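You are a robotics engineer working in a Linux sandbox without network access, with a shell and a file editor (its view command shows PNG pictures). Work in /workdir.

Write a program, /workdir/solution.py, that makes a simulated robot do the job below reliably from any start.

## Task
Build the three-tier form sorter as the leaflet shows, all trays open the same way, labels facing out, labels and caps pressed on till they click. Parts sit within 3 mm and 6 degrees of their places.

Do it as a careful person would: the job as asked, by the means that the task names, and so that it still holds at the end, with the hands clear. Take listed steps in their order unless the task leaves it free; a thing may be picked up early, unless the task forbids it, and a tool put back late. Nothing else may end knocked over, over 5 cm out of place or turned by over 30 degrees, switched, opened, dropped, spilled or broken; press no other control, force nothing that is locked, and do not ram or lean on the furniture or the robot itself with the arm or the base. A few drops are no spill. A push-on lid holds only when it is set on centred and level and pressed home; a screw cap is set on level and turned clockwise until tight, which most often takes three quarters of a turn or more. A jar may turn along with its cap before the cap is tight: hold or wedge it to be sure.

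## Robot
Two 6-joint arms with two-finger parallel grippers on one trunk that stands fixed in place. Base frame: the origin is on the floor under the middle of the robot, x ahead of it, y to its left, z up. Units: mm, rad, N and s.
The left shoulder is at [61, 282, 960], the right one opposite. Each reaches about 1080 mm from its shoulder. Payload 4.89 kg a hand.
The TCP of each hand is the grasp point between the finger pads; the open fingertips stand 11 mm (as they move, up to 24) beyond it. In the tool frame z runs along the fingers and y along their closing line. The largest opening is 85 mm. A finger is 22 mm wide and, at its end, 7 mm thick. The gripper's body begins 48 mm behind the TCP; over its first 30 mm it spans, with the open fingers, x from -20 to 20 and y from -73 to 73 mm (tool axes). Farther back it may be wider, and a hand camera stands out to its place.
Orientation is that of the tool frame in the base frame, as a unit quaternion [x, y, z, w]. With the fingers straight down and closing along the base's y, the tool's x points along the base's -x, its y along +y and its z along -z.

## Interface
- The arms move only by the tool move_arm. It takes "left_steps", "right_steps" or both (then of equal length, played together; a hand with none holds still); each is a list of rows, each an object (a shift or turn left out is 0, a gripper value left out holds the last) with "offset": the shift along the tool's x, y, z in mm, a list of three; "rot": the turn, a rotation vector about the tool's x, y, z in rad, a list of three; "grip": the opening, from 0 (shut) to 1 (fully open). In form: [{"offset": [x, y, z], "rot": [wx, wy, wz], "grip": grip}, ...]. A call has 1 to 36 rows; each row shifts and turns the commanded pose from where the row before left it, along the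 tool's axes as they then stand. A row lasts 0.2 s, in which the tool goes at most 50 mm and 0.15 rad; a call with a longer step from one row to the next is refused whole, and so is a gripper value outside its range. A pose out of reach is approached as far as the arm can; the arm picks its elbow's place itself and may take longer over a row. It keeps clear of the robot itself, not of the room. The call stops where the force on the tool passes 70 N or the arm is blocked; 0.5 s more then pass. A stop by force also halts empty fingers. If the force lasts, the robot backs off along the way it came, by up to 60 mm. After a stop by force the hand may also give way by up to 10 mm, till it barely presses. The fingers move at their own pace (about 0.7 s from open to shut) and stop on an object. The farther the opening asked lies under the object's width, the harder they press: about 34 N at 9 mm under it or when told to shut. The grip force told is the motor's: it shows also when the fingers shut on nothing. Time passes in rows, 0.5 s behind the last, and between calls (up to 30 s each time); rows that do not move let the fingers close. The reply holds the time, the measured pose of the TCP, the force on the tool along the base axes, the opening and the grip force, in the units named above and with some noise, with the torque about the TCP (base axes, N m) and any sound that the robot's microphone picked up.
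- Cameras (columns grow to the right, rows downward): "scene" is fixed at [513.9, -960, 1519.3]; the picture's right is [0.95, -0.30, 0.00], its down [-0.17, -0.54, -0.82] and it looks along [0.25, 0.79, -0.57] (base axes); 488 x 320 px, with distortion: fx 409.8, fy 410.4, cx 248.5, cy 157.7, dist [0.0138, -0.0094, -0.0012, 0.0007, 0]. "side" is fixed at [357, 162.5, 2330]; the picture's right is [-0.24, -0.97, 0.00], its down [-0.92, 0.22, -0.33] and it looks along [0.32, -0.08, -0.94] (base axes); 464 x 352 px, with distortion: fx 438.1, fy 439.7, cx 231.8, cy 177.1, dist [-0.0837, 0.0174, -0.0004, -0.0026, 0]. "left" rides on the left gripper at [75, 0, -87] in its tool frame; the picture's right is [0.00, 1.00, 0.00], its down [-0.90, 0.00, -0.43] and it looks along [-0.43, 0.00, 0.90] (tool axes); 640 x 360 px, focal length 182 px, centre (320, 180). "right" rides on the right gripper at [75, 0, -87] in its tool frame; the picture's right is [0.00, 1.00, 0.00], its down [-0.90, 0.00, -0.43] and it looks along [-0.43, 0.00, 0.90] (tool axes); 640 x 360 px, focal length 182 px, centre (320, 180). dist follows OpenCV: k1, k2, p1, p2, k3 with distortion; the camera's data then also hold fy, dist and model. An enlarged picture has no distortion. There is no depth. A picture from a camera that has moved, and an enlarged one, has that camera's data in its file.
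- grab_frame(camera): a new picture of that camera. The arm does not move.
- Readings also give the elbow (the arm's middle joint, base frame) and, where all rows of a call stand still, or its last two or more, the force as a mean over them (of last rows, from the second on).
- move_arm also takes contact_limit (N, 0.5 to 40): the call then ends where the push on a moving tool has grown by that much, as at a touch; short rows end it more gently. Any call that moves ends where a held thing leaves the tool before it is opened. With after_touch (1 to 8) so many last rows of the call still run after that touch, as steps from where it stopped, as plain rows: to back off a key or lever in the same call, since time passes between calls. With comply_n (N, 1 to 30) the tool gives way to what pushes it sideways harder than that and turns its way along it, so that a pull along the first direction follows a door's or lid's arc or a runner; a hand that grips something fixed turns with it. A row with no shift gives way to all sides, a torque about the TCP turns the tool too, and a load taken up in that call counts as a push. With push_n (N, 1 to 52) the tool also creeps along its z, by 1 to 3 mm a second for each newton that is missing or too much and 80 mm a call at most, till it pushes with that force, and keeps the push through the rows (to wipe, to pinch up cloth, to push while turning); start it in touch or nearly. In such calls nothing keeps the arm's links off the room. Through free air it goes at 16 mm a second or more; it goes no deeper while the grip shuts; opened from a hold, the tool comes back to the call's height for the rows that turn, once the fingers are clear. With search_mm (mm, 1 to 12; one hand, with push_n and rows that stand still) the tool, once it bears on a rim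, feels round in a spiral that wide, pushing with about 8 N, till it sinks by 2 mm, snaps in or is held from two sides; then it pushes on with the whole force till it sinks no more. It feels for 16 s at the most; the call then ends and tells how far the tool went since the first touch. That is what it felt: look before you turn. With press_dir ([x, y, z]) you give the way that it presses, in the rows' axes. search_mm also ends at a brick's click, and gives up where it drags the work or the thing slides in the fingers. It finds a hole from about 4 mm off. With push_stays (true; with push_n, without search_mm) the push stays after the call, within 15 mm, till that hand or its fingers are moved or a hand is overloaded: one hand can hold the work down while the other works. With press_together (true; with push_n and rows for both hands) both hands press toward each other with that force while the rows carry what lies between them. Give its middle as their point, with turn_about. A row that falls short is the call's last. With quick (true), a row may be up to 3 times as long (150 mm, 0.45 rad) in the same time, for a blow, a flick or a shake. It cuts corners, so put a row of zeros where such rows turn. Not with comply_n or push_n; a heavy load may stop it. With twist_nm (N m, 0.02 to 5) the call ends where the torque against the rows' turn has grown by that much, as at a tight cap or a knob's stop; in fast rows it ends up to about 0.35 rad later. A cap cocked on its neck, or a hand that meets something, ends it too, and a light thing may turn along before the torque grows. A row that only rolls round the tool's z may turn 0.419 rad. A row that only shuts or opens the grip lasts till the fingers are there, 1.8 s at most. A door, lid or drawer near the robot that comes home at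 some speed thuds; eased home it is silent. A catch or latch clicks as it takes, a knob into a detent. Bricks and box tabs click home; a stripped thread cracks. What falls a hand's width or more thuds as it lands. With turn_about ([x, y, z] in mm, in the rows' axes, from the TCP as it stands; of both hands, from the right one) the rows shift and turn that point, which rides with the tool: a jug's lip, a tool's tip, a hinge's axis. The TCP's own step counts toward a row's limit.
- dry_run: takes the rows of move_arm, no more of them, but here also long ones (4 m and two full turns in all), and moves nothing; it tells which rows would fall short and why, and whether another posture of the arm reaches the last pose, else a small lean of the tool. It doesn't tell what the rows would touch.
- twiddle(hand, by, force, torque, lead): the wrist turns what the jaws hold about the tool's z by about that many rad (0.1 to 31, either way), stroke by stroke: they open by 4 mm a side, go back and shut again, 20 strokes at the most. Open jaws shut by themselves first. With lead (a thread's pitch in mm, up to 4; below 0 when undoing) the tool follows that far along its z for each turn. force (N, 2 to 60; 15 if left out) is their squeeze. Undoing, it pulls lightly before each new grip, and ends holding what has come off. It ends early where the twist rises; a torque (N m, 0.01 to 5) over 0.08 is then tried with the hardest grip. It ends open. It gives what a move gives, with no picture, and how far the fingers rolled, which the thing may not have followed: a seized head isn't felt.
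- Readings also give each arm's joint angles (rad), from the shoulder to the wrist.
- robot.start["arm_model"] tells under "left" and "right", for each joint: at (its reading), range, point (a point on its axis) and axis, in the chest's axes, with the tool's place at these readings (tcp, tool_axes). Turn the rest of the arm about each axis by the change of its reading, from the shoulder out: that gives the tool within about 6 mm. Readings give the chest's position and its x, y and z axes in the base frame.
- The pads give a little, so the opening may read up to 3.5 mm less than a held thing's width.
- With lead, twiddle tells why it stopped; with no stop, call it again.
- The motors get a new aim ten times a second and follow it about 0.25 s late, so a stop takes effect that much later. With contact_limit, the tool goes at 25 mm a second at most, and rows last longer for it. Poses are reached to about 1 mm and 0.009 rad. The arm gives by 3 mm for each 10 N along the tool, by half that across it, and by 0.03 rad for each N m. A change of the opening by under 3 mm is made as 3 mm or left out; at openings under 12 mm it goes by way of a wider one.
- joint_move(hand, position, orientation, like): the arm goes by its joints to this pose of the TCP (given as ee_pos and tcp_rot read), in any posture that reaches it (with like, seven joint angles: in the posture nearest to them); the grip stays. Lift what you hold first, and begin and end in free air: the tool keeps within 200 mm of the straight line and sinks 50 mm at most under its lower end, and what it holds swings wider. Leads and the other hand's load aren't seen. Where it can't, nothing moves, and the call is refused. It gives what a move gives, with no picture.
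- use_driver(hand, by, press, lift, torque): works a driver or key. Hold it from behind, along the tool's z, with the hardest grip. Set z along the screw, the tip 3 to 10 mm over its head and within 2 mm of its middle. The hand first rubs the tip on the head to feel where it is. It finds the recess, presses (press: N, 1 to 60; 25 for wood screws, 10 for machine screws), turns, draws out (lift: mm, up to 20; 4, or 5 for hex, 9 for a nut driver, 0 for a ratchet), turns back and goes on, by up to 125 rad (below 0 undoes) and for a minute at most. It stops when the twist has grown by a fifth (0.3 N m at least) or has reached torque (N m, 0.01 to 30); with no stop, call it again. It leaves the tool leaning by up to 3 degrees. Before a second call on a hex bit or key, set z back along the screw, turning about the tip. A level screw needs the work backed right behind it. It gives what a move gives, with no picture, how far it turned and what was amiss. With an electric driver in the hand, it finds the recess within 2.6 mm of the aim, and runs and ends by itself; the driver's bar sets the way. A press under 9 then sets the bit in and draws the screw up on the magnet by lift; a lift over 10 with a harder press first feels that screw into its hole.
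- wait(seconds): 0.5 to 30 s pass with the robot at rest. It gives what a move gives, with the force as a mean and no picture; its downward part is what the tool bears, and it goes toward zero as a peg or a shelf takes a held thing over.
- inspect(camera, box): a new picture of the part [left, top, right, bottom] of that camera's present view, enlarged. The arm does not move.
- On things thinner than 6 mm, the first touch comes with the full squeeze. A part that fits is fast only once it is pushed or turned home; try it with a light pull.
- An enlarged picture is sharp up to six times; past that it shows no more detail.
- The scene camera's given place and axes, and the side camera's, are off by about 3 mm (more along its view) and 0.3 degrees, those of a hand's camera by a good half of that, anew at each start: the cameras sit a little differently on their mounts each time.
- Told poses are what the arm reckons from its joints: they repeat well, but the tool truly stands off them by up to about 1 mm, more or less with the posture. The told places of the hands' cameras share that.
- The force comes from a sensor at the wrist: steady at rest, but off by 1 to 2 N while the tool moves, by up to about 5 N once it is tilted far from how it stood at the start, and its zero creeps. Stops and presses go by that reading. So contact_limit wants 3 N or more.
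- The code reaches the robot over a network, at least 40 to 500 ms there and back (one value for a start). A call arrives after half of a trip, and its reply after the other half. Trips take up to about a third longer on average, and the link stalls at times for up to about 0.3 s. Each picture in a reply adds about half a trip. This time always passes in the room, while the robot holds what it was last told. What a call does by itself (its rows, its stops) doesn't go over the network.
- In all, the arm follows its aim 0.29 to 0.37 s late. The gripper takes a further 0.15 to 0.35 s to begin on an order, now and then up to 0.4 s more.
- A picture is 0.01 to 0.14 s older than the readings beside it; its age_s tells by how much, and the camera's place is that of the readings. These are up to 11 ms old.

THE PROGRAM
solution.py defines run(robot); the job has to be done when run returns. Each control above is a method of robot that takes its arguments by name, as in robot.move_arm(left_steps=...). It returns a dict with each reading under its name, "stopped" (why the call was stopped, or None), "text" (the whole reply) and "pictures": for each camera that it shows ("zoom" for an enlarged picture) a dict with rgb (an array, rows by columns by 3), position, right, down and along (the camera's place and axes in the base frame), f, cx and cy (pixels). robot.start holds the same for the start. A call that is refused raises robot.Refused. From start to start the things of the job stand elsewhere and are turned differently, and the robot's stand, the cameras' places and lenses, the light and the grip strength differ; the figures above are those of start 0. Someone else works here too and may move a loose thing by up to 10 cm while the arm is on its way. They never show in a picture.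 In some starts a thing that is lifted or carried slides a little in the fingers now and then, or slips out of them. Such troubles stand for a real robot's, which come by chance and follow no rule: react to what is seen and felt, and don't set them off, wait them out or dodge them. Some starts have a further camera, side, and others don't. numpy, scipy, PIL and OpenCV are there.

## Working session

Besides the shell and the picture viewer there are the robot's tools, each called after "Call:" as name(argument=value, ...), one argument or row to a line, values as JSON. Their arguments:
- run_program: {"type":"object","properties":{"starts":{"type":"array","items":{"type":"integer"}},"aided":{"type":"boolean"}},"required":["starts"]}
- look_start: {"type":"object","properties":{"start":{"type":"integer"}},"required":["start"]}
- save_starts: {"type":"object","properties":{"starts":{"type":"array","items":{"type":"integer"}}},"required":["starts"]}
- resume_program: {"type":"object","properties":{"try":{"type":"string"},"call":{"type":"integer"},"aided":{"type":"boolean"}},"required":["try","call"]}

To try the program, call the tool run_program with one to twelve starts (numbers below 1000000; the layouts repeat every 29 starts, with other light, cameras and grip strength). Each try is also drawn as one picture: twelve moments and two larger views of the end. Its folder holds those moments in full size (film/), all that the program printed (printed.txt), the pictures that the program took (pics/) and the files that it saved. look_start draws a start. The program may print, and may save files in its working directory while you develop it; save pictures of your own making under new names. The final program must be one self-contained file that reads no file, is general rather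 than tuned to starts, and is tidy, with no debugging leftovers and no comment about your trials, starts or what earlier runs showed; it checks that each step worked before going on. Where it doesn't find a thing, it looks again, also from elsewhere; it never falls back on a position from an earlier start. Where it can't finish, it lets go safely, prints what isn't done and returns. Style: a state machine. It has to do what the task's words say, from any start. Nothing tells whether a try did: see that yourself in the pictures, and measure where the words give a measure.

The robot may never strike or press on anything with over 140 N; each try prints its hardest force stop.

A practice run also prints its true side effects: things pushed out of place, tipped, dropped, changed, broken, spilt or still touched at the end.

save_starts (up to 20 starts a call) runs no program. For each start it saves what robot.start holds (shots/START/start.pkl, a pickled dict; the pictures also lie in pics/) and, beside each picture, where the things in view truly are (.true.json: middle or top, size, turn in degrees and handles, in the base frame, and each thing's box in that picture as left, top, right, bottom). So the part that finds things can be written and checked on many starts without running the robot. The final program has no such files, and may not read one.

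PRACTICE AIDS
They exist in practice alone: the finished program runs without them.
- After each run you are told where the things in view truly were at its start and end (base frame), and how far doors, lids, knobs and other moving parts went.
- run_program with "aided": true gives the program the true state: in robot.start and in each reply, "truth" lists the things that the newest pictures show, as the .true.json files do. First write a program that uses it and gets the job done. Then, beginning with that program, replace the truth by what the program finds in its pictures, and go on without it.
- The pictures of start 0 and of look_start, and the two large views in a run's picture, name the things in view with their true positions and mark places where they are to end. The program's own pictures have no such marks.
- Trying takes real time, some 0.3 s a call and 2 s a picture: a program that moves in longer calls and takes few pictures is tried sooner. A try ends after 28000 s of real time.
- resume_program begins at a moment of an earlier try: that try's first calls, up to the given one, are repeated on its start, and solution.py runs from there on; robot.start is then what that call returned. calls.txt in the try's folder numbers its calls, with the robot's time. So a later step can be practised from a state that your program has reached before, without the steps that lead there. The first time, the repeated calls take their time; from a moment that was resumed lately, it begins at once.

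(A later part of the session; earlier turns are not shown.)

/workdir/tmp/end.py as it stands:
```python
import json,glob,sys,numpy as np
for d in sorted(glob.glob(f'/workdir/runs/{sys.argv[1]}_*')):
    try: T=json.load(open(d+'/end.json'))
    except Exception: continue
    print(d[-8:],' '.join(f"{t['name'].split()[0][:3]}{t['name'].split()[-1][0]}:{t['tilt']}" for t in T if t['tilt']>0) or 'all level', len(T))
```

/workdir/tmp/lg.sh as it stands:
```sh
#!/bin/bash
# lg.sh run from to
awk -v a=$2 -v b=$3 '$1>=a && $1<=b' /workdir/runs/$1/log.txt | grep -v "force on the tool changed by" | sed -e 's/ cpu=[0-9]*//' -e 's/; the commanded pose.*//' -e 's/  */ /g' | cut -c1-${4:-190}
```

Call:
run_program(
  starts=[88,90,93,94,99,100,101,102,103,104,105,106],
  aided=true,
)

```text
start 88: the program ran to its end; ended at 1219 s after 578 calls; force stops 0; side effects: none; picture: runs/036_start88/film.png
truly, at the start (base frame, mm): blue form tray middle [872.0, 144.0, 758.0], turned -81.0 degrees; riser middle [671.0, 504.0, 784.0], turned -83.0 degrees; riser middle [769.0, -254.0, 784.0], turned -83.0 degrees; riser middle [717.0, 510.0, 784.0], turned -83.0 degrees; riser middle [899.0, 534.0, 784.0], turned -83.0 degrees; green form tray middle [804.0, 370.0, 766.0], turned -83.0 degrees; riser middle [814.0, -249.0, 784.0], turned -83.0 degrees; riser middle [762.0, 516.0, 784.0], turned -83.0 degrees; riser middle [997.0, -228.0, 784.0], turned -83.0 degrees; riser middle [860.0, -244.0, 784.0], turned -83.0 degrees; red form tray middle [866.0, -92.0, 766.0], turned -83.0 degrees; divider middle [889.0, -291.0, 768.0], turned 7.0 degrees; blue label clip middle [996.0, 507.0, 746.0], turned -6.0 degrees; green label clip middle [727.0,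 556.0, 754.0], turned -150.0 degrees; red label clip middle [782.0, 593.0, 754.0], turned -104.0 degrees; corner cap middle [808.0, 522.0, 767.0], turned -173.0 degrees
truly, at the end (base frame, mm): blue form tray middle [873.0, 144.0, 758.0], turned -81.0 degrees; riser middle [770.0, 219.0, 872.0], turned 179.0 degrees; riser middle [799.0, 39.0, 796.0], turned -81.0 degrees; riser middle [947.0, 248.0, 872.0], turned 39.0 degrees; riser middle [947.0, 248.0, 796.0], turned 160.0 degrees; green form tray middle [873.0, 144.0, 834.0], turned -81.0 degrees; riser middle [800.0, 39.0, 872.0], turned -81.0 degrees; riser middle [770.0, 219.0, 796.0], turned 118.0 degrees; riser middle [976.0, 69.0, 796.0], turned -2.0 degrees; riser middle [977.0, 69.0, 872.0], turned -141.0 degrees; red form tray middle [873.0, 144.0, 910.0], turned -81.0 degrees; divider middle [942.0, 155.0, 916.0], turned 100.0 degrees; blue label clip middle [759.0, 125.0, 766.0], turned -81.0 degrees; green label clip middle [760.0, 125.0, 842.0], turned -81.0 degrees; red label clip middle [760.0, 125.0, 918.0], turned -81.0 degrees; corner cap middle [947.0, 248.0, 931.0], turned 149.0 degrees
Setback: the blue label was not gripped as meant
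Done: blue label
Done: rear left riser on the blue tray
Done: rear right riser on the blue tray
Done: front left riser on the blue tray
Done: front right riser on the blue tray
Done: green tray
Done: green label
Done: rear left riser on the green tray
Done: rear right riser on the green tray
Done: front left riser on the green tray
Done: front right riser on the green tray
Done: red tray
Done: divider
Done: red label
Done: rear left cap on the red tray
Done: rear right cap on the red tray
Done: front left cap on the red tray
Done: front right cap on the red tray
The sorter is built.

start 90: the program ran to its end; ended at 1561 s after 743 calls; force stops 0; side effects: none; picture: runs/036_start90/film.png
truly, at the start (base frame, mm): blue form tray middle [857.0, 70.0, 758.0], turned -94.0 degrees; riser middle [729.0, 453.0, 784.0], turned -90.0 degrees; riser middle [718.0, -311.0, 784.0], turned -93.0 degrees; riser middle [775.0, 452.0, 784.0], turned -90.0 degrees; riser middle [959.0, 452.0, 784.0], turned -90.0 degrees; green form tray middle [843.0, 302.0, 766.0], turned -90.0 degrees; riser middle [764.0, -314.0, 784.0], turned -93.0 degrees; riser middle [821.0, 452.0, 784.0], turned -90.0 degrees; riser middle [947.0, -325.0, 784.0], turned -93.0 degrees; riser middle [810.0, -317.0, 784.0], turned -93.0 degrees; red form tray middle [841.0, -168.0, 766.0], turned -93.0 degrees; divider middle [830.0, -368.0, 768.0], turned -3.0 degrees; blue label clip middle [1060.0, 425.0, 746.0], turned -20.0 degrees; green label clip middle [760.0, 537.0, 752.0], turned 68.0 degrees; red label clip middle [959.0, 515.0, 754.0], turned -89.0 degrees; corner cap middle [924.0, 491.0, 757.0], turned -146.0 degrees
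truly, at the end (base frame, mm): blue form tray middle [857.0, 70.0, 758.0], turned -94.0 degrees; riser middle [775.0, 168.0, 872.0], turned 165.0 degrees; riser middle [762.0, -14.0, 872.0], turned 5.0 degrees; riser middle [775.0, 168.0, 796.0], turned 125.0 degrees; riser middle [954.0, 154.0, 796.0], turned 166.0 degrees; green form tray middle [858.0, 70.0, 834.0], turned -94.0 degrees; riser middle [761.0, -14.0, 796.0], turned -35.0 degrees; riser middle [941.0, -27.0, 796.0], turned -115.0 degrees; riser middle [941.0, -27.0, 872.0], turned -174.0 degrees; red form tray middle [858.0, 70.0, 910.0], turned -94.0 degrees; divider middle [928.0, 64.0, 916.0], turned 86.0 degrees; blue label clip middle [743.0, 79.0, 766.0], turned -94.0 degrees; green label clip middle [744.0, 79.0, 842.0], turned -94.0 degrees; red label clip middle [744.0, 78.0, 918.0], turned -94.0 degrees; corner cap middle [955.0, 154.0, 931.0], turned 106.0 degrees; corner cap middle [942.0, -28.0, 931.0], turned -113.0 degrees
Done: blue label
Done: rear left riser on the blue tray
Done: rear right riser on the blue tray
Done: front left riser on the blue tray
Done: front right riser on the blue tray
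Done: green tray
Done: green label
Done: rear left riser on the green tray
Done: rear right riser on the green tray
Done: front left riser on the green tray
Done: front right riser on the green tray
Done: red tray
Setback: the divider is not seen in its seat
Done: divider
Done: red label
Done: rear left cap on the red tray
Setback: the right arm fell short: stopped in row 22 (right hand): the held thing left the tool; the commanded pose is now the measured one
The cap has slipped out of the right hand
Setback: the right arm fell short: stopped in row 13 (right hand): the held thing left the tool; the commanded pose is now the measured one
The cap has slipped out of the right hand
Done: rear right cap on the red tray
Done: front left cap on the red tray
Done: front right cap on the red tray
The sorter is built.

start 93: the program ran to its end; ended at 1099 s after 606 calls; force stops 0; side effects: none; picture: runs/036_start93/film.png
truly, at the start (base frame, mm): blue form tray middle [823.0, -32.0, 758.0], turned -92.0 degrees; riser middle [695.0, 362.0, 784.0], turned -90.0 degrees; riser middle [683.0, -411.0, 784.0], turned -91.0 degrees; riser middle [741.0, 362.0, 784.0], turned -90.0 degrees; riser middle [925.0, 361.0, 784.0], turned -90.0 degrees; green form tray middle [810.0, 211.0, 766.0], turned -90.0 degrees; riser middle [729.0, -411.0, 784.0], turned -91.0 degrees; riser middle [787.0, 362.0, 784.0], turned -90.0 degrees; riser middle [913.0, -415.0, 784.0], turned -91.0 degrees; riser middle [775.0, -412.0, 784.0], turned -91.0 degrees; red form tray middle [801.0, -263.0, 766.0], turned -91.0 degrees; divider middle [798.0, -463.0, 768.0], turned -1.0 degrees; blue label clip middle [1009.0, 271.0, 746.0], turned 42.0 degrees; green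 label clip middle [900.0, 443.0, 753.0], turned -139.0 degrees; red label clip middle [735.0, 410.0, 754.0], turned -66.0 degrees; corner cap middle [878.0, 393.0, 757.0], turned -115.0 degrees
truly, at the end (base frame, mm): blue form tray middle [822.0, -32.0, 758.0], turned -92.0 degrees; riser middle [736.0, 62.0, 872.0], turned 169.0 degrees; riser middle [731.0, -120.0, 872.0], turned 8.0 degrees; riser middle [736.0, 62.0, 796.0], turned 108.0 degrees; riser middle [915.0, 56.0, 796.0], turned 149.0 degrees; green form tray middle [823.0, -32.0, 834.0], turned -92.0 degrees; riser middle [730.0, -120.0, 796.0], turned -36.0 degrees; riser middle [916.0, 56.0, 872.0], turned 68.0 degrees; riser middle [910.0, -125.0, 796.0], turned -132.0 degrees; riser middle [910.0, -126.0, 872.0], turned 148.0 degrees; red form tray middle [823.0, -32.0, 910.0], turned -92.0 degrees; divider middle [893.0, -34.0, 916.0], turned -92.0 degrees; blue label clip middle [708.0, -28.0, 766.0], turned -92.0 degrees; green label clip middle [708.0, -28.0, 842.0], turned -92.0 degrees; red label clip middle [708.0, -28.0, 918.0], turned -92.0 degrees; corner cap middle [736.0, 62.0, 931.0], turned 106.0 degrees
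Setback: the left arm fell short: stopped in row 15 (left hand): the held thing left the tool; the commanded pose is now the measured one
The blue label has slipped out of the left hand
Done: blue label
Done: rear left riser on the blue tray
Done: rear right riser on the blue tray
Done: front left riser on the blue tray
Done: front right riser on the blue tray
Done: green tray
Setback: the left arm fell short: stopped in row 4 (left hand): the held thing left the tool; the commanded pose is now the measured one
The green label has slipped out of the left hand
Done: green label
Done: rear left riser on the green tray
Done: rear right riser on the green tray
Done: front left riser on the green tray
Done: front right riser on the green tray
Done: red tray
Done: divider
Done: red label
Done: rear left cap on the red tray
Done: rear right cap on the red tray
Done: front left cap on the red tray
Done: front right cap on the red tray
The sorter is built.

start 94: the program ran to its end; ended at 1361 s after 616 calls; force stops 0; side effects: none; picture: runs/036_start94/film.png
truly, at the start (base frame, mm): blue form tray middle [843.0, -8.0, 758.0], turned -88.0 degrees; riser middle [718.0, 381.0, 784.0], turned -91.0 degrees; riser middle [745.0, -414.0, 784.0], turned -86.0 degrees; riser middle [764.0, 381.0, 784.0], turned -91.0 degrees; riser middle [948.0, 378.0, 784.0], turned -91.0 degrees; green form tray middle [831.0, 230.0, 766.0], turned -91.0 degrees; riser middle [791.0, -411.0, 784.0], turned -86.0 degrees; riser middle [810.0, 380.0, 784.0], turned -91.0 degrees; riser middle [974.0, -399.0, 784.0], turned -86.0 degrees; riser middle [836.0, -408.0, 784.0], turned -86.0 degrees; red form tray middle [850.0, -257.0, 766.0], turned -86.0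 degrees; divider middle [863.0, -456.0, 768.0], turned 4.0 degrees; blue label clip middle [1084.0, 367.0, 746.0], turned 25.0 degrees; green label clip middle [864.0, 462.0, 751.0], turned 177.0 degrees; red label clip middle [707.0, 426.0, 754.0], turned 25.0 degrees; corner cap middle [1013.0, 348.0, 749.0], turned 38.0 degrees
truly, at the end (base frame, mm): blue form tray middle [842.0, -7.0, 758.0], turned -88.0 degrees; riser middle [751.0, 81.0, 872.0], turned 52.0 degrees; riser middle [755.0, -101.0, 796.0], turned -30.0 degrees; riser middle [750.0, 81.0, 796.0], turned -146.0 degrees; riser middle [930.0, 86.0, 796.0], turned 152.0 degrees; green form tray middle [843.0, -7.0, 834.0], turned -88.0 degrees; riser middle [756.0, -100.0, 872.0], turned 31.0 degrees; riser middle [930.0, 87.0, 872.0], turned 71.0 degrees; riser middle [935.0, -95.0, 796.0], turned -90.0 degrees; riser middle [936.0, -95.0, 872.0], turned 152.0 degrees; red form tray middle [843.0, -7.0, 910.0], turned -88.0 degrees; divider middle [913.0, -4.0, 916.0], turned 91.0 degrees; blue label clip middle [727.0, -11.0, 766.0], turned -88.0 degrees; green label clip middle [728.0, -10.0, 842.0], turned -88.0 degrees; red label clip middle [728.0, -10.0, 918.0], turned -88.0 degrees; corner cap middle [931.0, 86.0, 931.0], turned 113.0 degrees
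Done: blue label
Done: rear left riser on the blue tray
Done: rear right riser on the blue tray
Done: front left riser on the blue tray
Done: front right riser on the blue tray
Done: green tray
Done: green label
Done: rear left riser on the green tray
Done: rear right riser on the green tray
Done: front left riser on the green tray
Done: front right riser on the green tray
Done: red tray
Setback: the divider does not go in
Done: divider
Done: red label
Done: rear left cap on the red tray
Done: rear right cap on the red tray
Done: front left cap on the red tray
Done: front right cap on the red tray
The sorter is built.

start 99: the program ran to its end; ended at 1245 s after 580 calls; force stops 0; side effects: none; picture: runs/036_start99/film.png
truly, at the start (base frame, mm): blue form tray middle [858.0, 0.0, 758.0], turned -94.0 degrees; riser middle [739.0, 398.0, 784.0], turned -95.0 degrees; riser middle [687.0, -374.0, 784.0], turned -91.0 degrees; riser middle [785.0, 394.0, 784.0], turned -95.0 degrees; riser middle [968.0, 377.0, 784.0], turned -95.0 degrees; green form tray middle [840.0, 238.0, 766.0], turned -95.0 degrees; riser middle [733.0, -375.0, 784.0], turned -91.0 degrees; riser middle [830.0, 389.0, 784.0], turned -95.0 degrees; riser middle [917.0, -379.0, 784.0], turned -91.0 degrees; riser middle [779.0, -376.0, 784.0], turned -91.0 degrees; red form tray middle [805.0, -226.0, 766.0], turned -91.0 degrees; divider middle [801.0, -426.0, 768.0], turned -1.0 degrees; blue label clip middle [947.0, 429.0, 758.0], turned -5.0 degrees; green label clip middle [729.0, 454.0, 754.0], turned -42.0 degrees; red label clip middle [858.0, 437.0, 758.0], turned -5.0 degrees; corner cap middle [876.0, 385.0, 767.0], turned 175.0 degrees
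truly, at the end (base frame, mm): blue form tray middle [859.0, 0.0, 758.0], turned -93.0 degrees; riser middle [776.0, 96.0, 872.0], turned 166.0 degrees; riser middle [765.0, -85.0, 872.0], turned 6.0 degrees; riser middle [775.0, 97.0, 796.0], turned -153.0 degrees; riser middle [954.0, 86.0, 796.0], turned 167.0 degrees; green form tray middle [859.0, 0.0, 834.0], turned -93.0 degrees; riser middle [944.0, -96.0, 872.0], turned 127.0 degrees; riser middle [955.0, 85.0, 872.0], turned -134.0 degrees; riser middle [943.0, -96.0, 796.0], turned -72.0 degrees; riser middle [764.0, -85.0, 796.0], turned 68.0 degrees; red form tray middle [860.0, 0.0, 910.0], turned -93.0 degrees; divider middle [930.0, -3.0, 916.0], turned 86.0 degrees; blue label clip middle [744.0, 7.0, 766.0], turned -93.0 degrees; green label clip middle [745.0, 7.0, 842.0], turned -93.0 degrees; red label clip middle [745.0, 7.0, 918.0], turned -93.0 degrees; corner cap middle [955.0, 86.0, 931.0], turned 77.0 degrees
Done: blue label
Done: rear left riser on the blue tray
Done: rear right riser on the blue tray
Done: front left riser on the blue tray
Done: front right riser on the blue tray
Done: green tray
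Done: green label
Done: rear left riser on the green tray
Done: rear right riser on the green tray
Done: front left riser on the green tray
Done: front right riser on the green tray
Done: red tray
Done: divider
Setback: the red label is not where it was
Done: red label
Done: rear left cap on the red tray
Done: rear right cap on the red tray
Done: front left cap on the red tray
Done: front right cap on the red tray
The sorter is built.

start 100: the program ran to its end; ended at 1262 s after 683 calls; force stops 0; side effects: none; picture: runs/036_start100/film.png
truly, at the start (base frame, mm): blue form tray middle [803.0, 27.0, 758.0], turned -93.0 degrees; riser middle [661.0, 406.0, 784.0], turned -87.0 degrees; riser middle [702.0, -363.0, 784.0], turned -89.0 degrees; riser middle [707.0, 408.0, 784.0], turned -87.0 degrees; riser middle [891.0, 416.0, 784.0], turned -87.0 degrees; green form tray middle [782.0, 261.0, 766.0], turned -87.0 degrees; riser middle [748.0, -362.0, 784.0], turned -89.0 degrees; riser middle [753.0, 410.0, 784.0], turned -87.0 degrees; riser middle [932.0, -357.0, 784.0], turned -89.0 degrees; riser middle [794.0, -361.0, 784.0], turned -89.0 degrees; red form tray middle [813.0, -210.0, 766.0], turned -89.0 degrees; divider middle [818.0, -410.0, 768.0], turned 1.0 degrees; blue label clip middle [1008.0, 450.0, 746.0], turned -56.0 degrees; green label clip middle [855.0, 487.0, 754.0], turned 121.0 degrees; red label clip middle [707.0, 494.0, 751.0], turned -158.0 degrees; corner cap middle [793.0, 382.0, 757.0], turned -78.0 degrees
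truly, at the end (base frame, mm): blue form tray middle [803.0, 27.0, 758.0], turned -93.0 degrees; riser middle [720.0, 123.0, 872.0], turned -72.0 degrees; riser middle [709.0, -59.0, 796.0], turned -34.0 degrees; riser middle [720.0, 123.0, 796.0], turned 106.0 degrees; riser middle [899.0, 113.0, 796.0], turned 148.0 degrees; green form tray middle [804.0, 27.0, 834.0], turned -93.0 degrees; riser middle [710.0, -59.0, 872.0], turned 7.0 degrees; riser middle [900.0, 112.0, 872.0], turned -82.0 degrees; riser middle [888.0, -69.0, 796.0], turned -72.0 degrees; riser middle [889.0, -69.0, 872.0], turned 147.0 degrees; red form tray middle [805.0, 27.0, 910.0], turned -93.0 degrees; divider middle [875.0, 22.0, 916.0], turned 86.0 degrees; blue label clip middle [689.0, 34.0, 766.0], turned -93.0 degrees; green label clip middle [690.0, 34.0, 842.0], turned -94.0 degrees; red label clip middle [690.0, 34.0, 918.0], turned -94.0 degrees; corner cap middle [900.0, 112.0, 931.0], turned 127.0 degrees
Done: blue label
Done: rear left riser on the blue tray
Done: rear right riser on the blue tray
Done: front left riser on the blue tray
Done: front right riser on the blue tray
Done: green tray
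Done: green label
Setback: the left arm fell short: stopped in row 13 (left hand): the held thing left the tool; the commanded pose is now the measured one
The riser has slipped out of the left hand
Done: rear left riser on the green tray
Done: rear right riser on the green tray
Setback: the left arm fell short: stopped in row 14 (left hand): the held thing left the tool; the commanded pose is now the measured one
The riser has slipped out of the left hand
Done: front left riser on the green tray
Done: front right riser on the green tray
Done: red tray
Done: divider
Setback: the left arm fell short: stopped in row 4 (left hand): the held thing left the tool; the commanded pose is now the measured one
The red label has slipped out of the left hand
Done: red label
Done: rear left cap on the red tray
Done: rear right cap on the red tray
Done: front left cap on the red tray
Done: front right cap on the red tray
The sorter is built.

start 101: the program ran to its end; ended at 1258 s after 678 calls; force stops 0; side effects: none; picture: runs/036_start101/film.png
truly, at the start (base frame, mm): blue form tray middle [818.0, 1.0, 758.0], turned -89.0 degrees; riser middle [673.0, 383.0, 784.0], turned -90.0 degrees; riser middle [681.0, -376.0, 784.0], turned -93.0 degrees; riser middle [719.0, 382.0, 784.0], turned -90.0 degrees; riser middle [903.0, 382.0, 784.0], turned -90.0 degrees; green form tray middle [788.0, 232.0, 766.0], turned -90.0 degrees; riser middle [727.0, -378.0, 784.0], turned -93.0 degrees; riser middle [765.0, 382.0, 784.0], turned -90.0 degrees; riser middle [911.0, -387.0, 784.0], turned -93.0 degrees; riser middle [773.0, -380.0, 784.0], turned -93.0 degrees; red form tray middle [803.0, -232.0, 766.0], turned -93.0 degrees; divider middle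 [793.0, -431.0, 768.0], turned -3.0 degrees; blue label clip middle [1068.0, 283.0, 746.0], turned -140.0 degrees; green label clip middle [637.0, 462.0, 751.0], turned 115.0 degrees; red label clip middle [732.0, 437.0, 754.0], turned 24.0 degrees; corner cap middle [956.0, 226.0, 749.0], turned -49.0 degrees
truly, at the end (base frame, mm): blue form tray middle [818.0, 1.0, 758.0], turned -88.0 degrees; riser middle [727.0, 89.0, 872.0], turned 172.0 degrees; riser middle [732.0, -93.0, 872.0], turned -9.0 degrees; riser middle [726.0, 89.0, 796.0], turned -147.0 degrees; riser middle [906.0, 94.0, 796.0], turned 154.0 degrees; green form tray middle [819.0, 1.0, 834.0], turned -88.0 degrees; riser middle [731.0, -92.0, 796.0], turned -29.0 degrees; riser middle [907.0, 94.0, 872.0], turned 32.0 degrees; riser middle [911.0, -88.0, 796.0], turned -68.0 degrees; riser middle [912.0, -88.0, 872.0], turned 72.0 degrees; red form tray middle [819.0, 0.0, 910.0], turned -88.0 degrees; divider middle [889.0, 3.0, 916.0], turned -88.0 degrees; blue label clip middle [703.0, -2.0, 766.0], turned -88.0 degrees; red label clip middle [705.0, -3.0, 918.0], turned -88.0 degrees; corner cap middle [732.0, -94.0, 931.0], turned 128.0 degrees; corner cap middle [907.0, 94.0, 931.0], turned -93.0 degrees
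Done: blue label
Done: rear left riser on the blue tray
Done: rear right riser on the blue tray
Done: front left riser on the blue tray
Done: front right riser on the blue tray
Done: green tray
Done: green label
Done: rear left riser on the green tray
Done: rear right riser on the green tray
Done: front left riser on the green tray
Done: front right riser on the green tray
Done: red tray
Done: divider
Done: red label
Setback: the right arm fell short: stopped in row 12 (right hand): the held thing left the tool; the commanded pose is now the measured one
The cap has slipped out of the right hand
Done: rear left cap on the red tray
Done: rear right cap on the red tray
Setback: the left arm fell short: stopped in row 21 (left hand): the held thing left the tool; the commanded pose is now the measured one
The cap has slipped out of the left hand
Done: front left cap on the red tray
Done: front right cap on the red tray
The sorter is built.

start 102: the program ran to its end; ended at 1214 s after 687 calls; force stops 0; side effects: none; picture: runs/036_start102/film.png
truly, at the start (base frame, mm): blue form tray middle [863.0, 35.0, 758.0], turned 90.0 degrees; riser middle [665.0, 404.0, 784.0], turned -87.0 degrees; riser middle [706.0, -365.0, 784.0], turned -87.0 degrees; riser middle [711.0, 406.0, 784.0], turned -87.0 degrees; riser middle [894.0, 416.0, 784.0], turned -87.0 degrees; green form tray middle [825.0, 271.0, 766.0], turned 96.0 degrees; riser middle [752.0, -363.0, 784.0], turned -87.0 degrees; riser middle [757.0, 408.0, 784.0], turned -87.0 degrees; riser middle [936.0, -353.0, 784.0], turned -87.0 degrees; riser middle [798.0, -360.0, 784.0], turned -87.0 degrees; red form tray middle [813.0, -209.0, 766.0], turned -87.0 degrees; divider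 middle [824.0, -409.0, 768.0], turned 3.0 degrees; blue label clip middle [1004.0, 297.0, 746.0], turned 162.0 degrees; green label clip middle [669.0, 466.0, 754.0], turned -164.0 degrees; red label clip middle [850.0, 485.0, 754.0], turned 143.0 degrees; corner cap middle [932.0, 448.0, 752.0], turned 10.0 degrees
truly, at the end (base frame, mm): blue form tray middle [863.0, 35.0, 758.0], turned 90.0 degrees; riser middle [954.0, 124.0, 872.0], turned 69.0 degrees; riser middle [953.0, -58.0, 872.0], turned 169.0 degrees; riser middle [774.0, 126.0, 872.0], turned -150.0 degrees; riser middle [954.0, 125.0, 796.0], turned 170.0 degrees; green form tray middle [863.0, 34.0, 834.0], turned 90.0 degrees; riser middle [772.0, -56.0, 796.0], turned -31.0 degrees; riser middle [774.0, 126.0, 796.0], turned -149.0 degrees; riser middle [952.0, -57.0, 796.0], turned -90.0 degrees; riser middle [772.0, -56.0, 872.0], turned 9.0 degrees; red form tray middle [864.0, 34.0, 910.0], turned 89.0 degrees; divider middle [794.0, 34.0, 916.0], turned 89.0 degrees; blue label clip middle [978.0, 34.0, 766.0], turned 90.0 degrees; green label clip middle [978.0, 33.0, 842.0], turned 90.0 degrees; red label clip middle [978.0, 33.0, 918.0], turned 89.0 degrees; corner cap middle [954.0, 124.0, 931.0], turned 86.0 degrees
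Done: blue label
Done: rear left riser on the blue tray
Done: rear right riser on the blue tray
Done: front left riser on the blue tray
Done: front right riser on the blue tray
Done: green tray
Done: green label
Done: rear left riser on the green tray
Done: rear right riser on the green tray
Done: front left riser on the green tray
Done: front right riser on the green tray
Setback: the red tray is not seen in its seat
Done: red tray
Done: divider
Done: red label
Done: rear left cap on the red tray
Done: rear right cap on the red tray
Done: front left cap on the red tray
Done: front right cap on the red tray
The sorter is built.

start 103: the program ran to its end; ended at 1153 s after 628 calls; force stops 0; side effects: none; picture: runs/036_start103/film.png
truly, at the start (base frame, mm): blue form tray middle [851.0, -68.0, 758.0], turned -95.0 degrees; riser middle [719.0, 339.0, 784.0], turned -93.0 degrees; riser middle [675.0, -428.0, 784.0], turned -96.0 degrees; riser middle [765.0, 337.0, 784.0], turned -93.0 degrees; riser middle [949.0, 326.0, 784.0], turned -93.0 degrees; green form tray middle [825.0, 183.0, 766.0], turned -93.0 degrees; riser middle [721.0, -433.0, 784.0], turned -96.0 degrees; riser middle [811.0, 334.0, 784.0], turned -93.0 degrees; riser middle [904.0, -453.0, 784.0], turned -96.0 degrees; riser middle [767.0, -438.0, 784.0], turned -96.0 degrees; red form tray middle [805.0, -291.0, 766.0], turned -96.0 degrees; divider middle [784.0, -490.0, 768.0], turned -6.0 degrees; blue label clip middle [1039.0, 225.0, 746.0], turned 38.0 degrees; green label clip middle [723.0, 398.0, 754.0], turned 112.0 degrees; red label clip middle [868.0, 379.0, 754.0], turned -91.0 degrees; corner cap middle [981.0, 277.0, 749.0], turned -47.0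 degrees
truly, at the end (base frame, mm): blue form tray middle [852.0, -68.0, 758.0], turned -95.0 degrees; riser middle [770.0, 29.0, 872.0], turned 165.0 degrees; riser middle [755.0, -152.0, 872.0], turned 6.0 degrees; riser middle [770.0, 30.0, 796.0], turned -154.0 degrees; riser middle [949.0, 15.0, 796.0], turned 148.0 degrees; green form tray middle [852.0, -68.0, 834.0], turned -95.0 degrees; riser middle [935.0, -167.0, 872.0], turned 145.0 degrees; riser middle [949.0, 15.0, 872.0], turned 165.0 degrees; riser middle [934.0, -166.0, 796.0], turned -74.0 degrees; riser middle [756.0, -151.0, 796.0], turned -35.0 degrees; red form tray middle [852.0, -69.0, 910.0], turned -95.0 degrees; divider middle [923.0, -74.0, 916.0], turned -95.0 degrees; blue label clip middle [738.0, -59.0, 766.0], turned -95.0 degrees; green label clip middle [738.0, -59.0, 842.0], turned -95.0 degrees; red label clip middle [738.0, -60.0, 918.0], turned -95.0 degrees; corner cap middle [770.0, 29.0, 931.0], turned 103.0 degrees
Done: blue label
Done: rear left riser on the blue tray
Done: rear right riser on the blue tray
Done: front left riser on the blue tray
Done: front right riser on the blue tray
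Done: green tray
Done: green label
Done: rear left riser on the green tray
Done: rear right riser on the green tray
Done: front left riser on the green tray
Done: front right riser on the green tray
Done: red tray
Done: divider
Done: red label
Done: rear left cap on the red tray
Done: rear right cap on the red tray
Done: front left cap on the red tray
Done: front right cap on the red tray
The sorter is built.

start 104: the program ran to its end; ended at 1075 s after 557 calls; force stops 0; side effects: none; picture: runs/036_start104/film.png
truly, at the start (base frame, mm): blue form tray middle [822.0, 77.0, 758.0], turned -79.0 degrees; riser middle [643.0, 446.0, 784.0], turned -85.0 degrees; riser middle [710.0, -329.0, 784.0], turned -85.0 degrees; riser middle [689.0, 451.0, 784.0], turned -85.0 degrees; riser middle [872.0, 468.0, 784.0], turned -85.0 degrees; green form tray middle [771.0, 308.0, 766.0], turned -85.0 degrees; riser middle [755.0, -326.0, 784.0], turned -85.0 degrees; riser middle [735.0, 455.0, 784.0], turned -85.0 degrees; riser middle [939.0, -310.0, 784.0], turned -85.0 degrees; riser middle [801.0, -322.0, 784.0], turned -85.0 degrees; red form tray middle [812.0, -170.0, 766.0], turned -85.0 degrees; divider middle [828.0, -370.0, 768.0], turned 5.0 degrees; blue label clip middle [842.0, 516.0, 758.0], turned 5.0 degrees; green label clip middle [664.0, 532.0, 751.0], turned 9.0 degrees; red label clip middle [753.0, 507.0, 758.0], turned 5.0 degrees; corner cap middle [933.0, 399.0, 749.0], turned 62.0 degrees
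truly, at the end (base frame, mm): blue form tray middle [823.0, 77.0, 758.0], turned -79.0 degrees; riser middle [718.0, 149.0, 872.0], turned 162.0 degrees; riser middle [753.0, -30.0, 872.0], turned 1.0 degrees; riser middle [894.0, 184.0, 872.0], turned -99.0 degrees; riser middle [893.0, 184.0, 796.0], turned 161.0 degrees; green form tray middle [823.0, 77.0, 834.0], turned -79.0 degrees; riser middle [753.0, -29.0, 796.0], turned -39.0 degrees; riser middle [717.0, 149.0, 796.0], turned 120.0 degrees; riser middle [929.0, 6.0, 796.0], turned -78.0 degrees; riser middle [929.0, 6.0, 872.0], turned -159.0 degrees; red form tray middle [823.0, 78.0, 910.0], turned -79.0 degrees; divider middle [892.0, 91.0, 916.0], turned -79.0 degrees; blue label clip middle [710.0, 55.0, 766.0], turned -79.0 degrees; green label clip middle [711.0, 55.0, 842.0], turned -79.0 degrees; red label clip middle [711.0, 55.0, 918.0], turned -79.0 degrees; corner cap middle [717.0, 149.0, 931.0], turned 143.0 degrees
Done: blue label
Done: rear left riser on the blue tray
Done: rear right riser on the blue tray
Done: front left riser on the blue tray
Done: front right riser on the blue tray
Done: green tray
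Done: green label
Done: rear left riser on the green tray
Done: rear right riser on the green tray
Done: front left riser on the green tray
Done: front right riser on the green tray
Done: red tray
Done: divider
Done: red label
Done: rear left cap on the red tray
Done: rear right cap on the red tray
Done: front left cap on the red tray
Done: front right cap on the red tray
The sorter is built.

start 105: the program ran to its end; ended at 1202 s after 628 calls; force stops 0; side effects: none; picture: runs/036_start105/film.png
truly, at the start (base frame, mm): blue form tray middle [834.0, 15.0, 758.0], turned -90.0 degrees; riser middle [697.0, 399.0, 784.0], turned -90.0 degrees; riser middle [696.0, -377.0, 784.0], turned -88.0 degrees; riser middle [743.0, 399.0, 784.0], turned -90.0 degrees; riser middle [927.0, 400.0, 784.0], turned -90.0 degrees; green form tray middle [812.0, 250.0, 766.0], turned -90.0 degrees; riser middle [742.0, -375.0, 784.0], turned -88.0 degrees; riser middle [789.0, 400.0, 784.0], turned -90.0 degrees; riser middle [926.0, -368.0, 784.0], turned -88.0 degrees; riser middle [788.0, -374.0, 784.0], turned -88.0 degrees; red form tray middle [804.0, -223.0, 766.0], turned -88.0 degrees; divider middle [813.0, -423.0, 768.0], turned 2.0 degrees; blue label clip middle [1012.0, 334.0, 746.0], turned 9.0 degrees; green label clip middle [722.0, 449.0, 758.0], turned 0.0 degrees; red label clip middle [662.0, 477.0, 750.0], turned 91.0 degrees; corner cap middle [988.0, 237.0, 749.0], turned -176.0 degrees
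truly, at the end (base frame, mm): blue form tray middle [834.0, 15.0, 758.0], turned -90.0 degrees; riser middle [744.0, 105.0, 872.0], turned 171.0 degrees; riser middle [746.0, -77.0, 872.0], turned 11.0 degrees; riser middle [744.0, 105.0, 796.0], turned -149.0 degrees; riser middle [924.0, 106.0, 796.0], turned 151.0 degrees; green form tray middle [835.0, 15.0, 834.0], turned -90.0 degrees; riser middle [745.0, -77.0, 796.0], turned -29.0 degrees; riser middle [924.0, 106.0, 872.0], turned 72.0 degrees; riser middle [925.0, -76.0, 796.0], turned -66.0 degrees; riser middle [925.0, -76.0, 872.0], turned 132.0 degrees; red form tray middle [835.0, 14.0, 910.0], turned -89.0 degrees; divider middle [905.0, 15.0, 916.0], turned 90.0 degrees; blue label clip middle [719.0, 14.0, 766.0], turned -90.0 degrees; green label clip middle [720.0, 14.0, 842.0], turned -89.0 degrees; red label clip middle [720.0, 13.0, 918.0], turned -90.0 degrees; corner cap middle [746.0, -78.0, 931.0], turned -28.0 degrees
Done: blue label
Done: rear left riser on the blue tray
Done: rear right riser on the blue tray
Done: front left riser on the blue tray
Done: front right riser on the blue tray
Done: green tray
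Setback: the left arm fell short: stopped in row 15 (left hand): the held thing left the tool; the commanded pose is now the measured one
The green label has slipped out of the left hand
Done: green label
Done: rear left riser on the green tray
Done: rear right riser on the green tray
Done: front left riser on the green tray
Done: front right riser on the green tray
Done: red tray
Done: divider
Setback: the red label was not gripped as meant
Done: red label
Setback: the cap is not where it was
Done: rear left cap on the red tray
Done: rear right cap on the red tray
Done: front left cap on the red tray
Done: front right cap on the red tray
The sorter is built.

start 106: the program ran to its end; ended at 1049 s after 581 calls; force stops 0; side effects: none; picture: runs/036_start106/film.png
truly, at the start (base frame, mm): blue form tray middle [795.0, 63.0, 758.0], turned -85.0 degrees; riser middle [706.0, 450.0, 784.0], turned -91.0 degrees; riser middle [691.0, -333.0, 784.0], turned -90.0 degrees; riser middle [752.0, 449.0, 784.0], turned -91.0 degrees; riser middle [936.0, 446.0, 784.0], turned -91.0 degrees; green form tray middle [818.0, 298.0, 766.0], turned -91.0 degrees; riser middle [737.0, -333.0, 784.0], turned -90.0 degrees; riser middle [798.0, 448.0, 784.0], turned -91.0 degrees; riser middle [921.0, -335.0, 784.0], turned -90.0 degrees; riser middle [783.0, -334.0, 784.0], turned -90.0 degrees; red form tray middle [806.0, -184.0, 766.0], turned -90.0 degrees; divider middle [805.0, -384.0, 768.0], turned 0.0 degrees; blue label clip middle [912.0, 496.0, 758.0], turned -1.0 degrees; green label clip middle [679.0, 534.0, 752.0], turned 124.0 degrees; red label clip middle [843.0, 499.0, 754.0], turned 98.0 degrees; corner cap middle [1000.0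, 460.0, 749.0], turned 34.0 degrees
truly, at the end (base frame, mm): blue form tray middle [796.0, 63.0, 758.0], turned -85.0 degrees; riser middle [698.0, 146.0, 796.0], turned -152.0 degrees; riser middle [716.0, -36.0, 872.0], turned -25.0 degrees; riser middle [699.0, 145.0, 872.0], turned 175.0 degrees; riser middle [878.0, 162.0, 796.0], turned 155.0 degrees; green form tray middle [796.0, 63.0, 834.0], turned -85.0 degrees; riser middle [715.0, -36.0, 796.0], turned -26.0 degrees; riser middle [878.0, 162.0, 872.0], turned -5.0 degrees; riser middle [894.0, -19.0, 796.0], turned -64.0 degrees; riser middle [895.0, -20.0, 872.0], turned 135.0 degrees; red form tray middle [797.0, 63.0, 910.0], turned -85.0 degrees; divider middle [866.0, 69.0, 916.0], turned 95.0 degrees; blue label clip middle [681.0, 53.0, 766.0], turned -85.0 degrees; green label clip middle [682.0, 53.0, 842.0], turned -85.0 degrees; red label clip middle [683.0, 52.0, 918.0], turned -84.0 degrees; corner cap middle [879.0, 162.0, 931.0], turned 114.0 degrees
Done: blue label
Done: rear left riser on the blue tray
Done: rear right riser on the blue tray
Done: front left riser on the blue tray
Done: front right riser on the blue tray
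Done: green tray
Done: green label
Done: rear left riser on the green tray
Done: rear right riser on the green tray
Done: front left riser on the green tray
Done: front right riser on the green tray
Done: red tray
Done: divider
Done: red label
Done: rear left cap on the red tray
Done: rear right cap on the red tray
Done: front left cap on the red tray
Setback: the cap was not gripped as meant
Done: front right cap on the red tray
The sorter is built.
```

```bash
cd /workdir; python3 tmp/end.py 036; for x in "90 divider.is.not.seen 8 12" "94 divider.does.not.go 8 12" "102 red.tray.is.not.seen 5 16"; do set -- $x; n=$(grep "SETBACK.*$2" runs/036_start$1/log.txt | head -1 | awk '{print $1}'); echo "--- $1"; tmp/lg.sh 036_start$1 $((n-$3)) $((n+$4)) 170 | grep -v "shoved\|reply"; done
```

```text
start100 risr:180 risr:180 16
start101 all level 17
start102 all level 16
start103 all level 16
start104 all level 16
start105 all level 16
start106 all level 16
_start88 all level 16
_start90 all level 17
_start93 all level 16
_start94 all level 16
_start99 all level 16
--- 90
 379 == check t=765
 380 refit divider [-0.2 -0.2 0.0] [-0.001 -0.001 0.016] 0.45 91 1.00
 380 == press t=765
 383 touch left True [-0.5 0.4 16.7] [-0.3 -0.4 0.6]
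 384 pushed 15 [-0.6 0.3 16.3] [-0.4 1.5 14.6] False None
 386 == check t=775
 387 refit divider [3.8 -0.2 3.0] [0.039 0.01 -0.053] 0.98 87 1.00
 387 SETBACK the divider is not seen in its seat 
 387 == recover t=775
 392 refit red tray [-1.4 0.3 -0.6] [-0.0 -0.0 -0.001] 0.76 755 1.00
 392 == choose t=784
 392 == examine t=784
 399 at home divider [0.0 0.0 0.0] 0.00 0
 399 at home divider [-1.1 -2.6 0.2] 0.50 363
 399 recognised divider <929.3 65.4 930.2 x[-1. 0.09 -0. ] z[-0.02 -0.21 0.98]> 1.64 0.52 False False
 399 sighting cap 1 [1007.6 346.0 748.5]
 399 sighting cap 1 [961.0 161.5 777.6]
 399 == choose t=800
 399 plan divider 2.34 1.70 4.04 0.73
 399 move divider right 2.34 4.00 True <923.7 1.8 939.7 x[0.05 0.61 0.79] z[ 0.07 0.78 -0.62]> <926.4 65.0 916.0 x[ 1. -0.07 0. ] z[0. 0. 1.]>
 399 == fetch t=800
--- 94
 346 == carry t=756
 348 in hand divider [-0.3 0.1 -0.2] [0.008 -0.004 0.005] 0.93 0.93 114
 348 == line_up t=763
 351 refit red tray [-1.0 -0.2 -0.8] [0.001 -0.001 -0.001] 0.71 916 1.00
 351 in hand divider [-0.3 0.7 1.3] [0.008 0.025 0.005] 0.90 0.90 106
 351 == insert t=765
 352 over [-0.2 -0.5 35.4] [0.003 -0.003 -0.006] [0.2 -1.6 0.6]
 353 down True [-0.2 -1.0 32.0] [0.003 -0.006 -0.005] [-0.5 -1.5 2.1]
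 354 SETBACK the divider does not go in 
 354 == recover t=771
 355 == carry t=773
 357 in hand divider [-0.3 0.1 -0.2] [0.008 -0.004 0.005] 0.93 0.93 114
 357 == line_up t=774
 360 refit red tray [-0.1 -0.1 -0.8] [0.001 -0.001 -0.0] 0.71 903 1.00
 363 refit red tray [-0.1 0.4 -1.6] [0.002 -0.0 -0.001] 0.74 498 1.00
 363 in hand divider [-0.2 -1.1 0.0] [0.002 0.006 0.001] 0.95 0.95 351
 363 == insert t=782
 364 over [-0.4 -1.0 35.9] [-0.004 -0.003 0.006] [-0.2 -1.8 0.8]
 365 down True [0.3 -0.0 0.1] [0.006 0.002 -0.005] [-0.2 -2.0 1.9]
--- 102
 328 touch left True [-0.3 0.1 13.5] [0.4 -0.9 1.9]
 329 pushed 15 [0.8 0.1 13.4] [0.1 0.7 16.1] False None
 331 == check t=553
 332 refit red tray [1.5 0.9 2.9] [0.06 0.019 -0.009] 0.83 273 1.00
 332 SETBACK the red tray is not seen in its seat 
 332 == recover t=553
 336 refit green tray [-0.7 0.3 -0.1] [-0.0 -0.0 0.002] 0.57 738 1.00
 336 == choose t=560
 336 == audit t=560
 340 refit green tray [0.3 0.1 -0.1] [-0.0 -0.0 0.001] 0.55 738 1.00
 341 refit riser [-0.3 -0.3 -0.6] [0.0 -0.0 0.0] 0.56 91 1.00
 342 refit riser [-1.7 -0.3 -1.7] [0.0 -0.0 0.0] 0.49 47 1.00
 343 refit riser [-1.3 0.1 -1.0] [-0.0 0.0 0.0] 0.70 92 1.00
 344 refit riser [-1.1 0.3 0.1] [-0.0 0.0 0.0] 0.67 106 1.00
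 345 refit green label [-1.4 -2.9 -0.2] [0.0 -0.0 0.0] 0.13 25 0.00
 346 refit green label [0.0 0.0 0.0] [0.0 0.0 0.0] 0.00 0 0.00
 348 == choose t=571
 348 == examine t=571
```

Call:
look_start(
  start=15,
)

```text
clock: 0.0
left_ee_pos: [648.7, 345.9, 1052.7]
left_tcp_rot: [0.0, 1.0, 0.0, 0.0]
left_wrist_force: [0.0, 0.0, 0.0]
left_ft_torque: [0.0, 0.0, 0.0]
left_gripper_width: 85.0
left_grasp_force: 0.1
left_joint angles: [-0.103, 0.223, 0.0, 1.553, 1.777, 1.571, -0.103]
left_elbow: [154.1, 423.1, 1375.1]
right_ee_pos: [632.6, -247.2, 1065.5]
right_tcp_rot: [0.0, 1.0, 0.0, 0.0]
right_wrist_force: [0.0, 0.0, 0.0]
right_ft_torque: [0.0, 0.0, 0.0]
right_gripper_width: 85.0
right_grasp_force: 0.0
right_joint angles: [0.068, 0.229, 0.0, 1.513, 1.742, 1.571, 0.068]
right_elbow: [155.9, -407.0, 1373.9]
chest position: [0.0, -0.0, 960.1]
chest axes: [[1.0, -0.0003, 0.0], [0.0003, 1.0, 0.0], [0.0, 0.0, 1.0]]
pictures: runs/037_start15/pics/000_scene.png, runs/037_start15/pics/000_right.png, runs/037_start15/pics/000_left.png, runs/037_start15/pics/000_side.png
```

```bash
cd /workdir; python3 -c "
import cv2,numpy as np
a=cv2.imread('runs/037_start15/pics/000_scene.png'); b=cv2.imread('runs/037_start15/pics/000_side.png'); print(a.shape,b.shape)
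a=cv2.resize(a,None,fx=560/a.shape[0],fy=560/a.shape[0]); b=cv2.resize(b,None,fx=560/b.shape[0],fy=560/b.shape[0])
cv2.imwrite('tmp/a.png',np.hstack([a,b]))"; tmp/lg.sh 036_start90 366 380 170 | grep -v "shoved\|reply"; tmp/lg.sh 036_start102 305 327 170 | grep -v "shoved\|reply"; tmp/lg.sh 036_start102 348 385 170 | grep -v "shoved\|reply\|at home"
```

```text
(320, 488, 3) (352, 464, 3)
 369 touch left True [-0.5 -0.7 16.3] [-1.2 -0.2 0.8]
 370 pushed 15 [-0.1 -0.7 16.0] [-1.1 0.1 14.1] False None
 372 == check t=756
 373 refit divider [0.1 -0.4 0.1] [-0.001 -0.011 0.013] 0.43 79 1.00
 373 == press t=756
 376 touch left True [-0.7 0.0 16.3] [-0.4 -0.2 0.6]
 377 pushed 15 [-0.4 0.0 15.9] [-1.1 -0.1 14.6] False None
 379 == check t=765
 380 refit divider [-0.2 -0.2 0.0] [-0.001 -0.001 0.016] 0.45 91 1.00
 380 == press t=765
 306 refit red tray [2.9 -0.7 -0.1] [-0.001 0.001 -0.0] 0.82 494 1.00
 309 gripped False [0.5 -0.6 -0.3] [0.004 0.001 -0.0] 3.50 [0.7 -0.9 0.1]
 310 == carry t=515
 312 in hand red tray [-0.3 -0.4 -1.3] [-0.013 0.004 -0.004] 0.76 0.76 371
 312 == line_up t=522
 316 refit green tray [2.6 -0.9 -0.3] [0.001 0.0 -0.009] 0.75 237 1.00
 316 in hand red tray [-0.5 -0.4 -1.3] [-0.013 0.002 -0.006] 0.75 0.75 369
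 318 == insert t=528
 319 over [0.1 0.4 17.1] [0.001 -0.002 -0.003] [0.3 -0.2 -1.1]
 320 down True [-0.3 -0.3 2.3] [0.017 0.016 0.002] [0.8 0.1 0.9]
 322 == check t=534
 323 refit red tray [1.4 0.4 3.2] [0.059 0.005 -0.005] 0.65 511 1.00
 323 == press t=534
 348 == choose t=571
 348 == examine t=571
 356 facing 1.19
 356 facing -1.21
 356 recognised red tray <865.8 35.1 897.4 x[-1. 0.02 0.03] z[ 0.03 -0.05 1. ]> 2.58 1.26 False False
 356 == choose t=583
 356 plan red tray 0.81 0.15 0.95 0.67
 356 move red tray left 0.81 3.00 True <865.6 114.7 936.6 x[-0.99 0.03 -0.15] z[ 0.15 0.05 -0.99]> <863.1 33.5 892.0 x[-1. 0.01 0. ] z[0. 0. 1.]>
 356 == fetch t=583
 358 refit red tray [-1.0 -0.7 0.4] [-0.006 0.003 -0.0] 0.75 430 1.00
 361 gripped False [-0.105 -0.071 -0.089] [0.002 0.004 0.001] 3.50 [-0.5 -0.5 1.1]
 362 == carry t=606
 364 in hand red tray [-0.2 -0.0 -0.3] [-0.004 0.005 0.001] 0.72 0.72 250
 364 == line_up t=607
 368 refit green tray [-0.1 0.4 -0.2] [-0.002 -0.0 -0.002] 0.79 401 1.00
 368 in hand red tray [-0.3 0.0 -0.3] [-0.005 0.006 0.002] 0.79 0.79 249
 370 == insert t=613
 371 over [-0.0 0.7 16.2] [-0.002 0.001 -0.0] [-0.4 -0.4 -2.2]
 372 down True [0.5 0.1 -1.0] [-0.004 0.005 -0.001] [-0.7 -0.7 -0.5]
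 374 == check t=619
 375 refit red tray [0.1 0.0 -0.7] [-0.003 0.001 0.003] 0.77 422 1.00
 375 == tick t=619
 375 == choose t=619
 375 plan divider 0.86 0.09 0.95 0.79
 375 move divider right 0.86 4.00 True <774.0 -412.1 793.8 x[-1. -0.06 0. ] z[-0. 0. -1.]> <792.9 34.6 916.0 x[-1. 0.01 0. ] z[0. 0. 1.]>
 375 == fetch t=619
 378 refit divider [-0.4 -0.4 0.0] [-0.001 -0.0 -0.001] 0.97 99 1.00
 381 gripped False [-0.9 0.5 0.4] [-0.001 -0.002 0.007] 3.80 [0.2 -0.4 1.4]
 382 == carry t=632
 384 in hand divider [0.0 -0.3 0.1] [0.0 -0.001 -0.001] 0.92 0.92 42
 384 == line_up t=638
```

View /workdir/tmp/a.png

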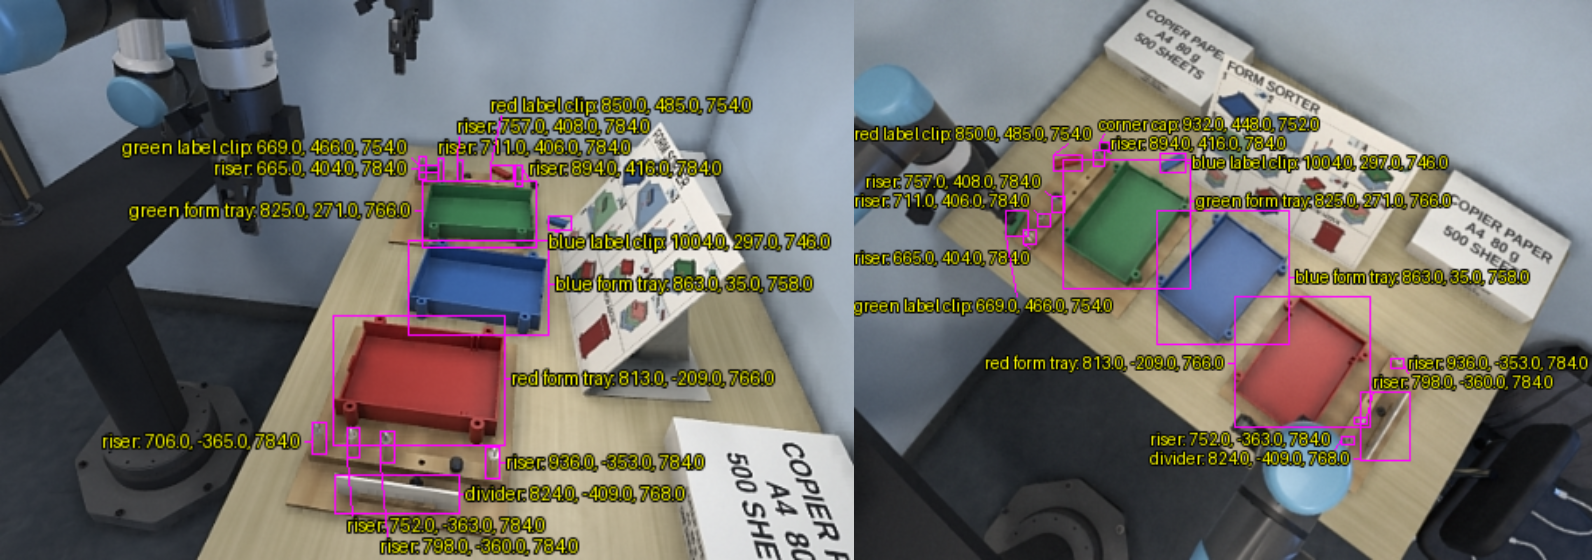

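```bash
cd /workdir; tmp/lg.sh 036_start90 352 368 170 | grep -v "shoved\|reply"; sed -n 1,4p runs/035_start88/calls.txt | cut -c1-200; grep -n -i "left the tool" runs/035_start88/calls.txt | cut -c1-160; sed -n 690,705p runs/035_start88/calls.txt | cut -c1-150
```

```text
 352 gripped False [0.2 0.7 -0.1] [0.002 0.004 0.006] 3.90 [-4.4 -0.3 0.3]
 353 == carry t=717
 356 in hand divider [-0.053 0.184 -0.118] [-0.001 0.008 0.0] 0.97 0.97 35
 356 == line_up t=725
 359 refit red tray [0.6 0.1 -1.3] [-0.001 -0.0 0.002] 0.79 878 1.00
 359 in hand divider [-1.1 -0.2 -0.8] [-0.012 0.017 -0.009] 0.98 0.98 63
 359 == insert t=727
 360 over [0.2 0.5 35.9] [0.003 0.005 0.005] [4.0 -2.2 -0.6]
 361 down True [-0.7 -1.3 5.8] [0.021 0.002 -0.003] [3.5 -2.9 1.6]
 363 == check t=736
 364 refit divider [0.7 -0.1 1.5] [0.002 0.014 -0.014] 0.78 102 1.00
 364 == press t=736
1 2.5 s move_arm
2 4.9 s move_arm
3 5.3 s inspect
4 5.8 s inspect
690 1480.0 s inspect
691 1482.9 s move_arm
692 1483.3 s inspect
693 1487.4 s move_arm
694 1487.8 s inspect
695 1490.6 s move_arm
696 1491.0 s inspect
697 1494.7 s move_arm
698 1495.1 s inspect
699 1500.7 s move_arm
700 1501.1 s inspect
701 1504.0 s move_arm
702 1504.4 s inspect
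703 1506.9 s move_arm
704 1507.3 s inspect
705 1511.1 s move_arm
```

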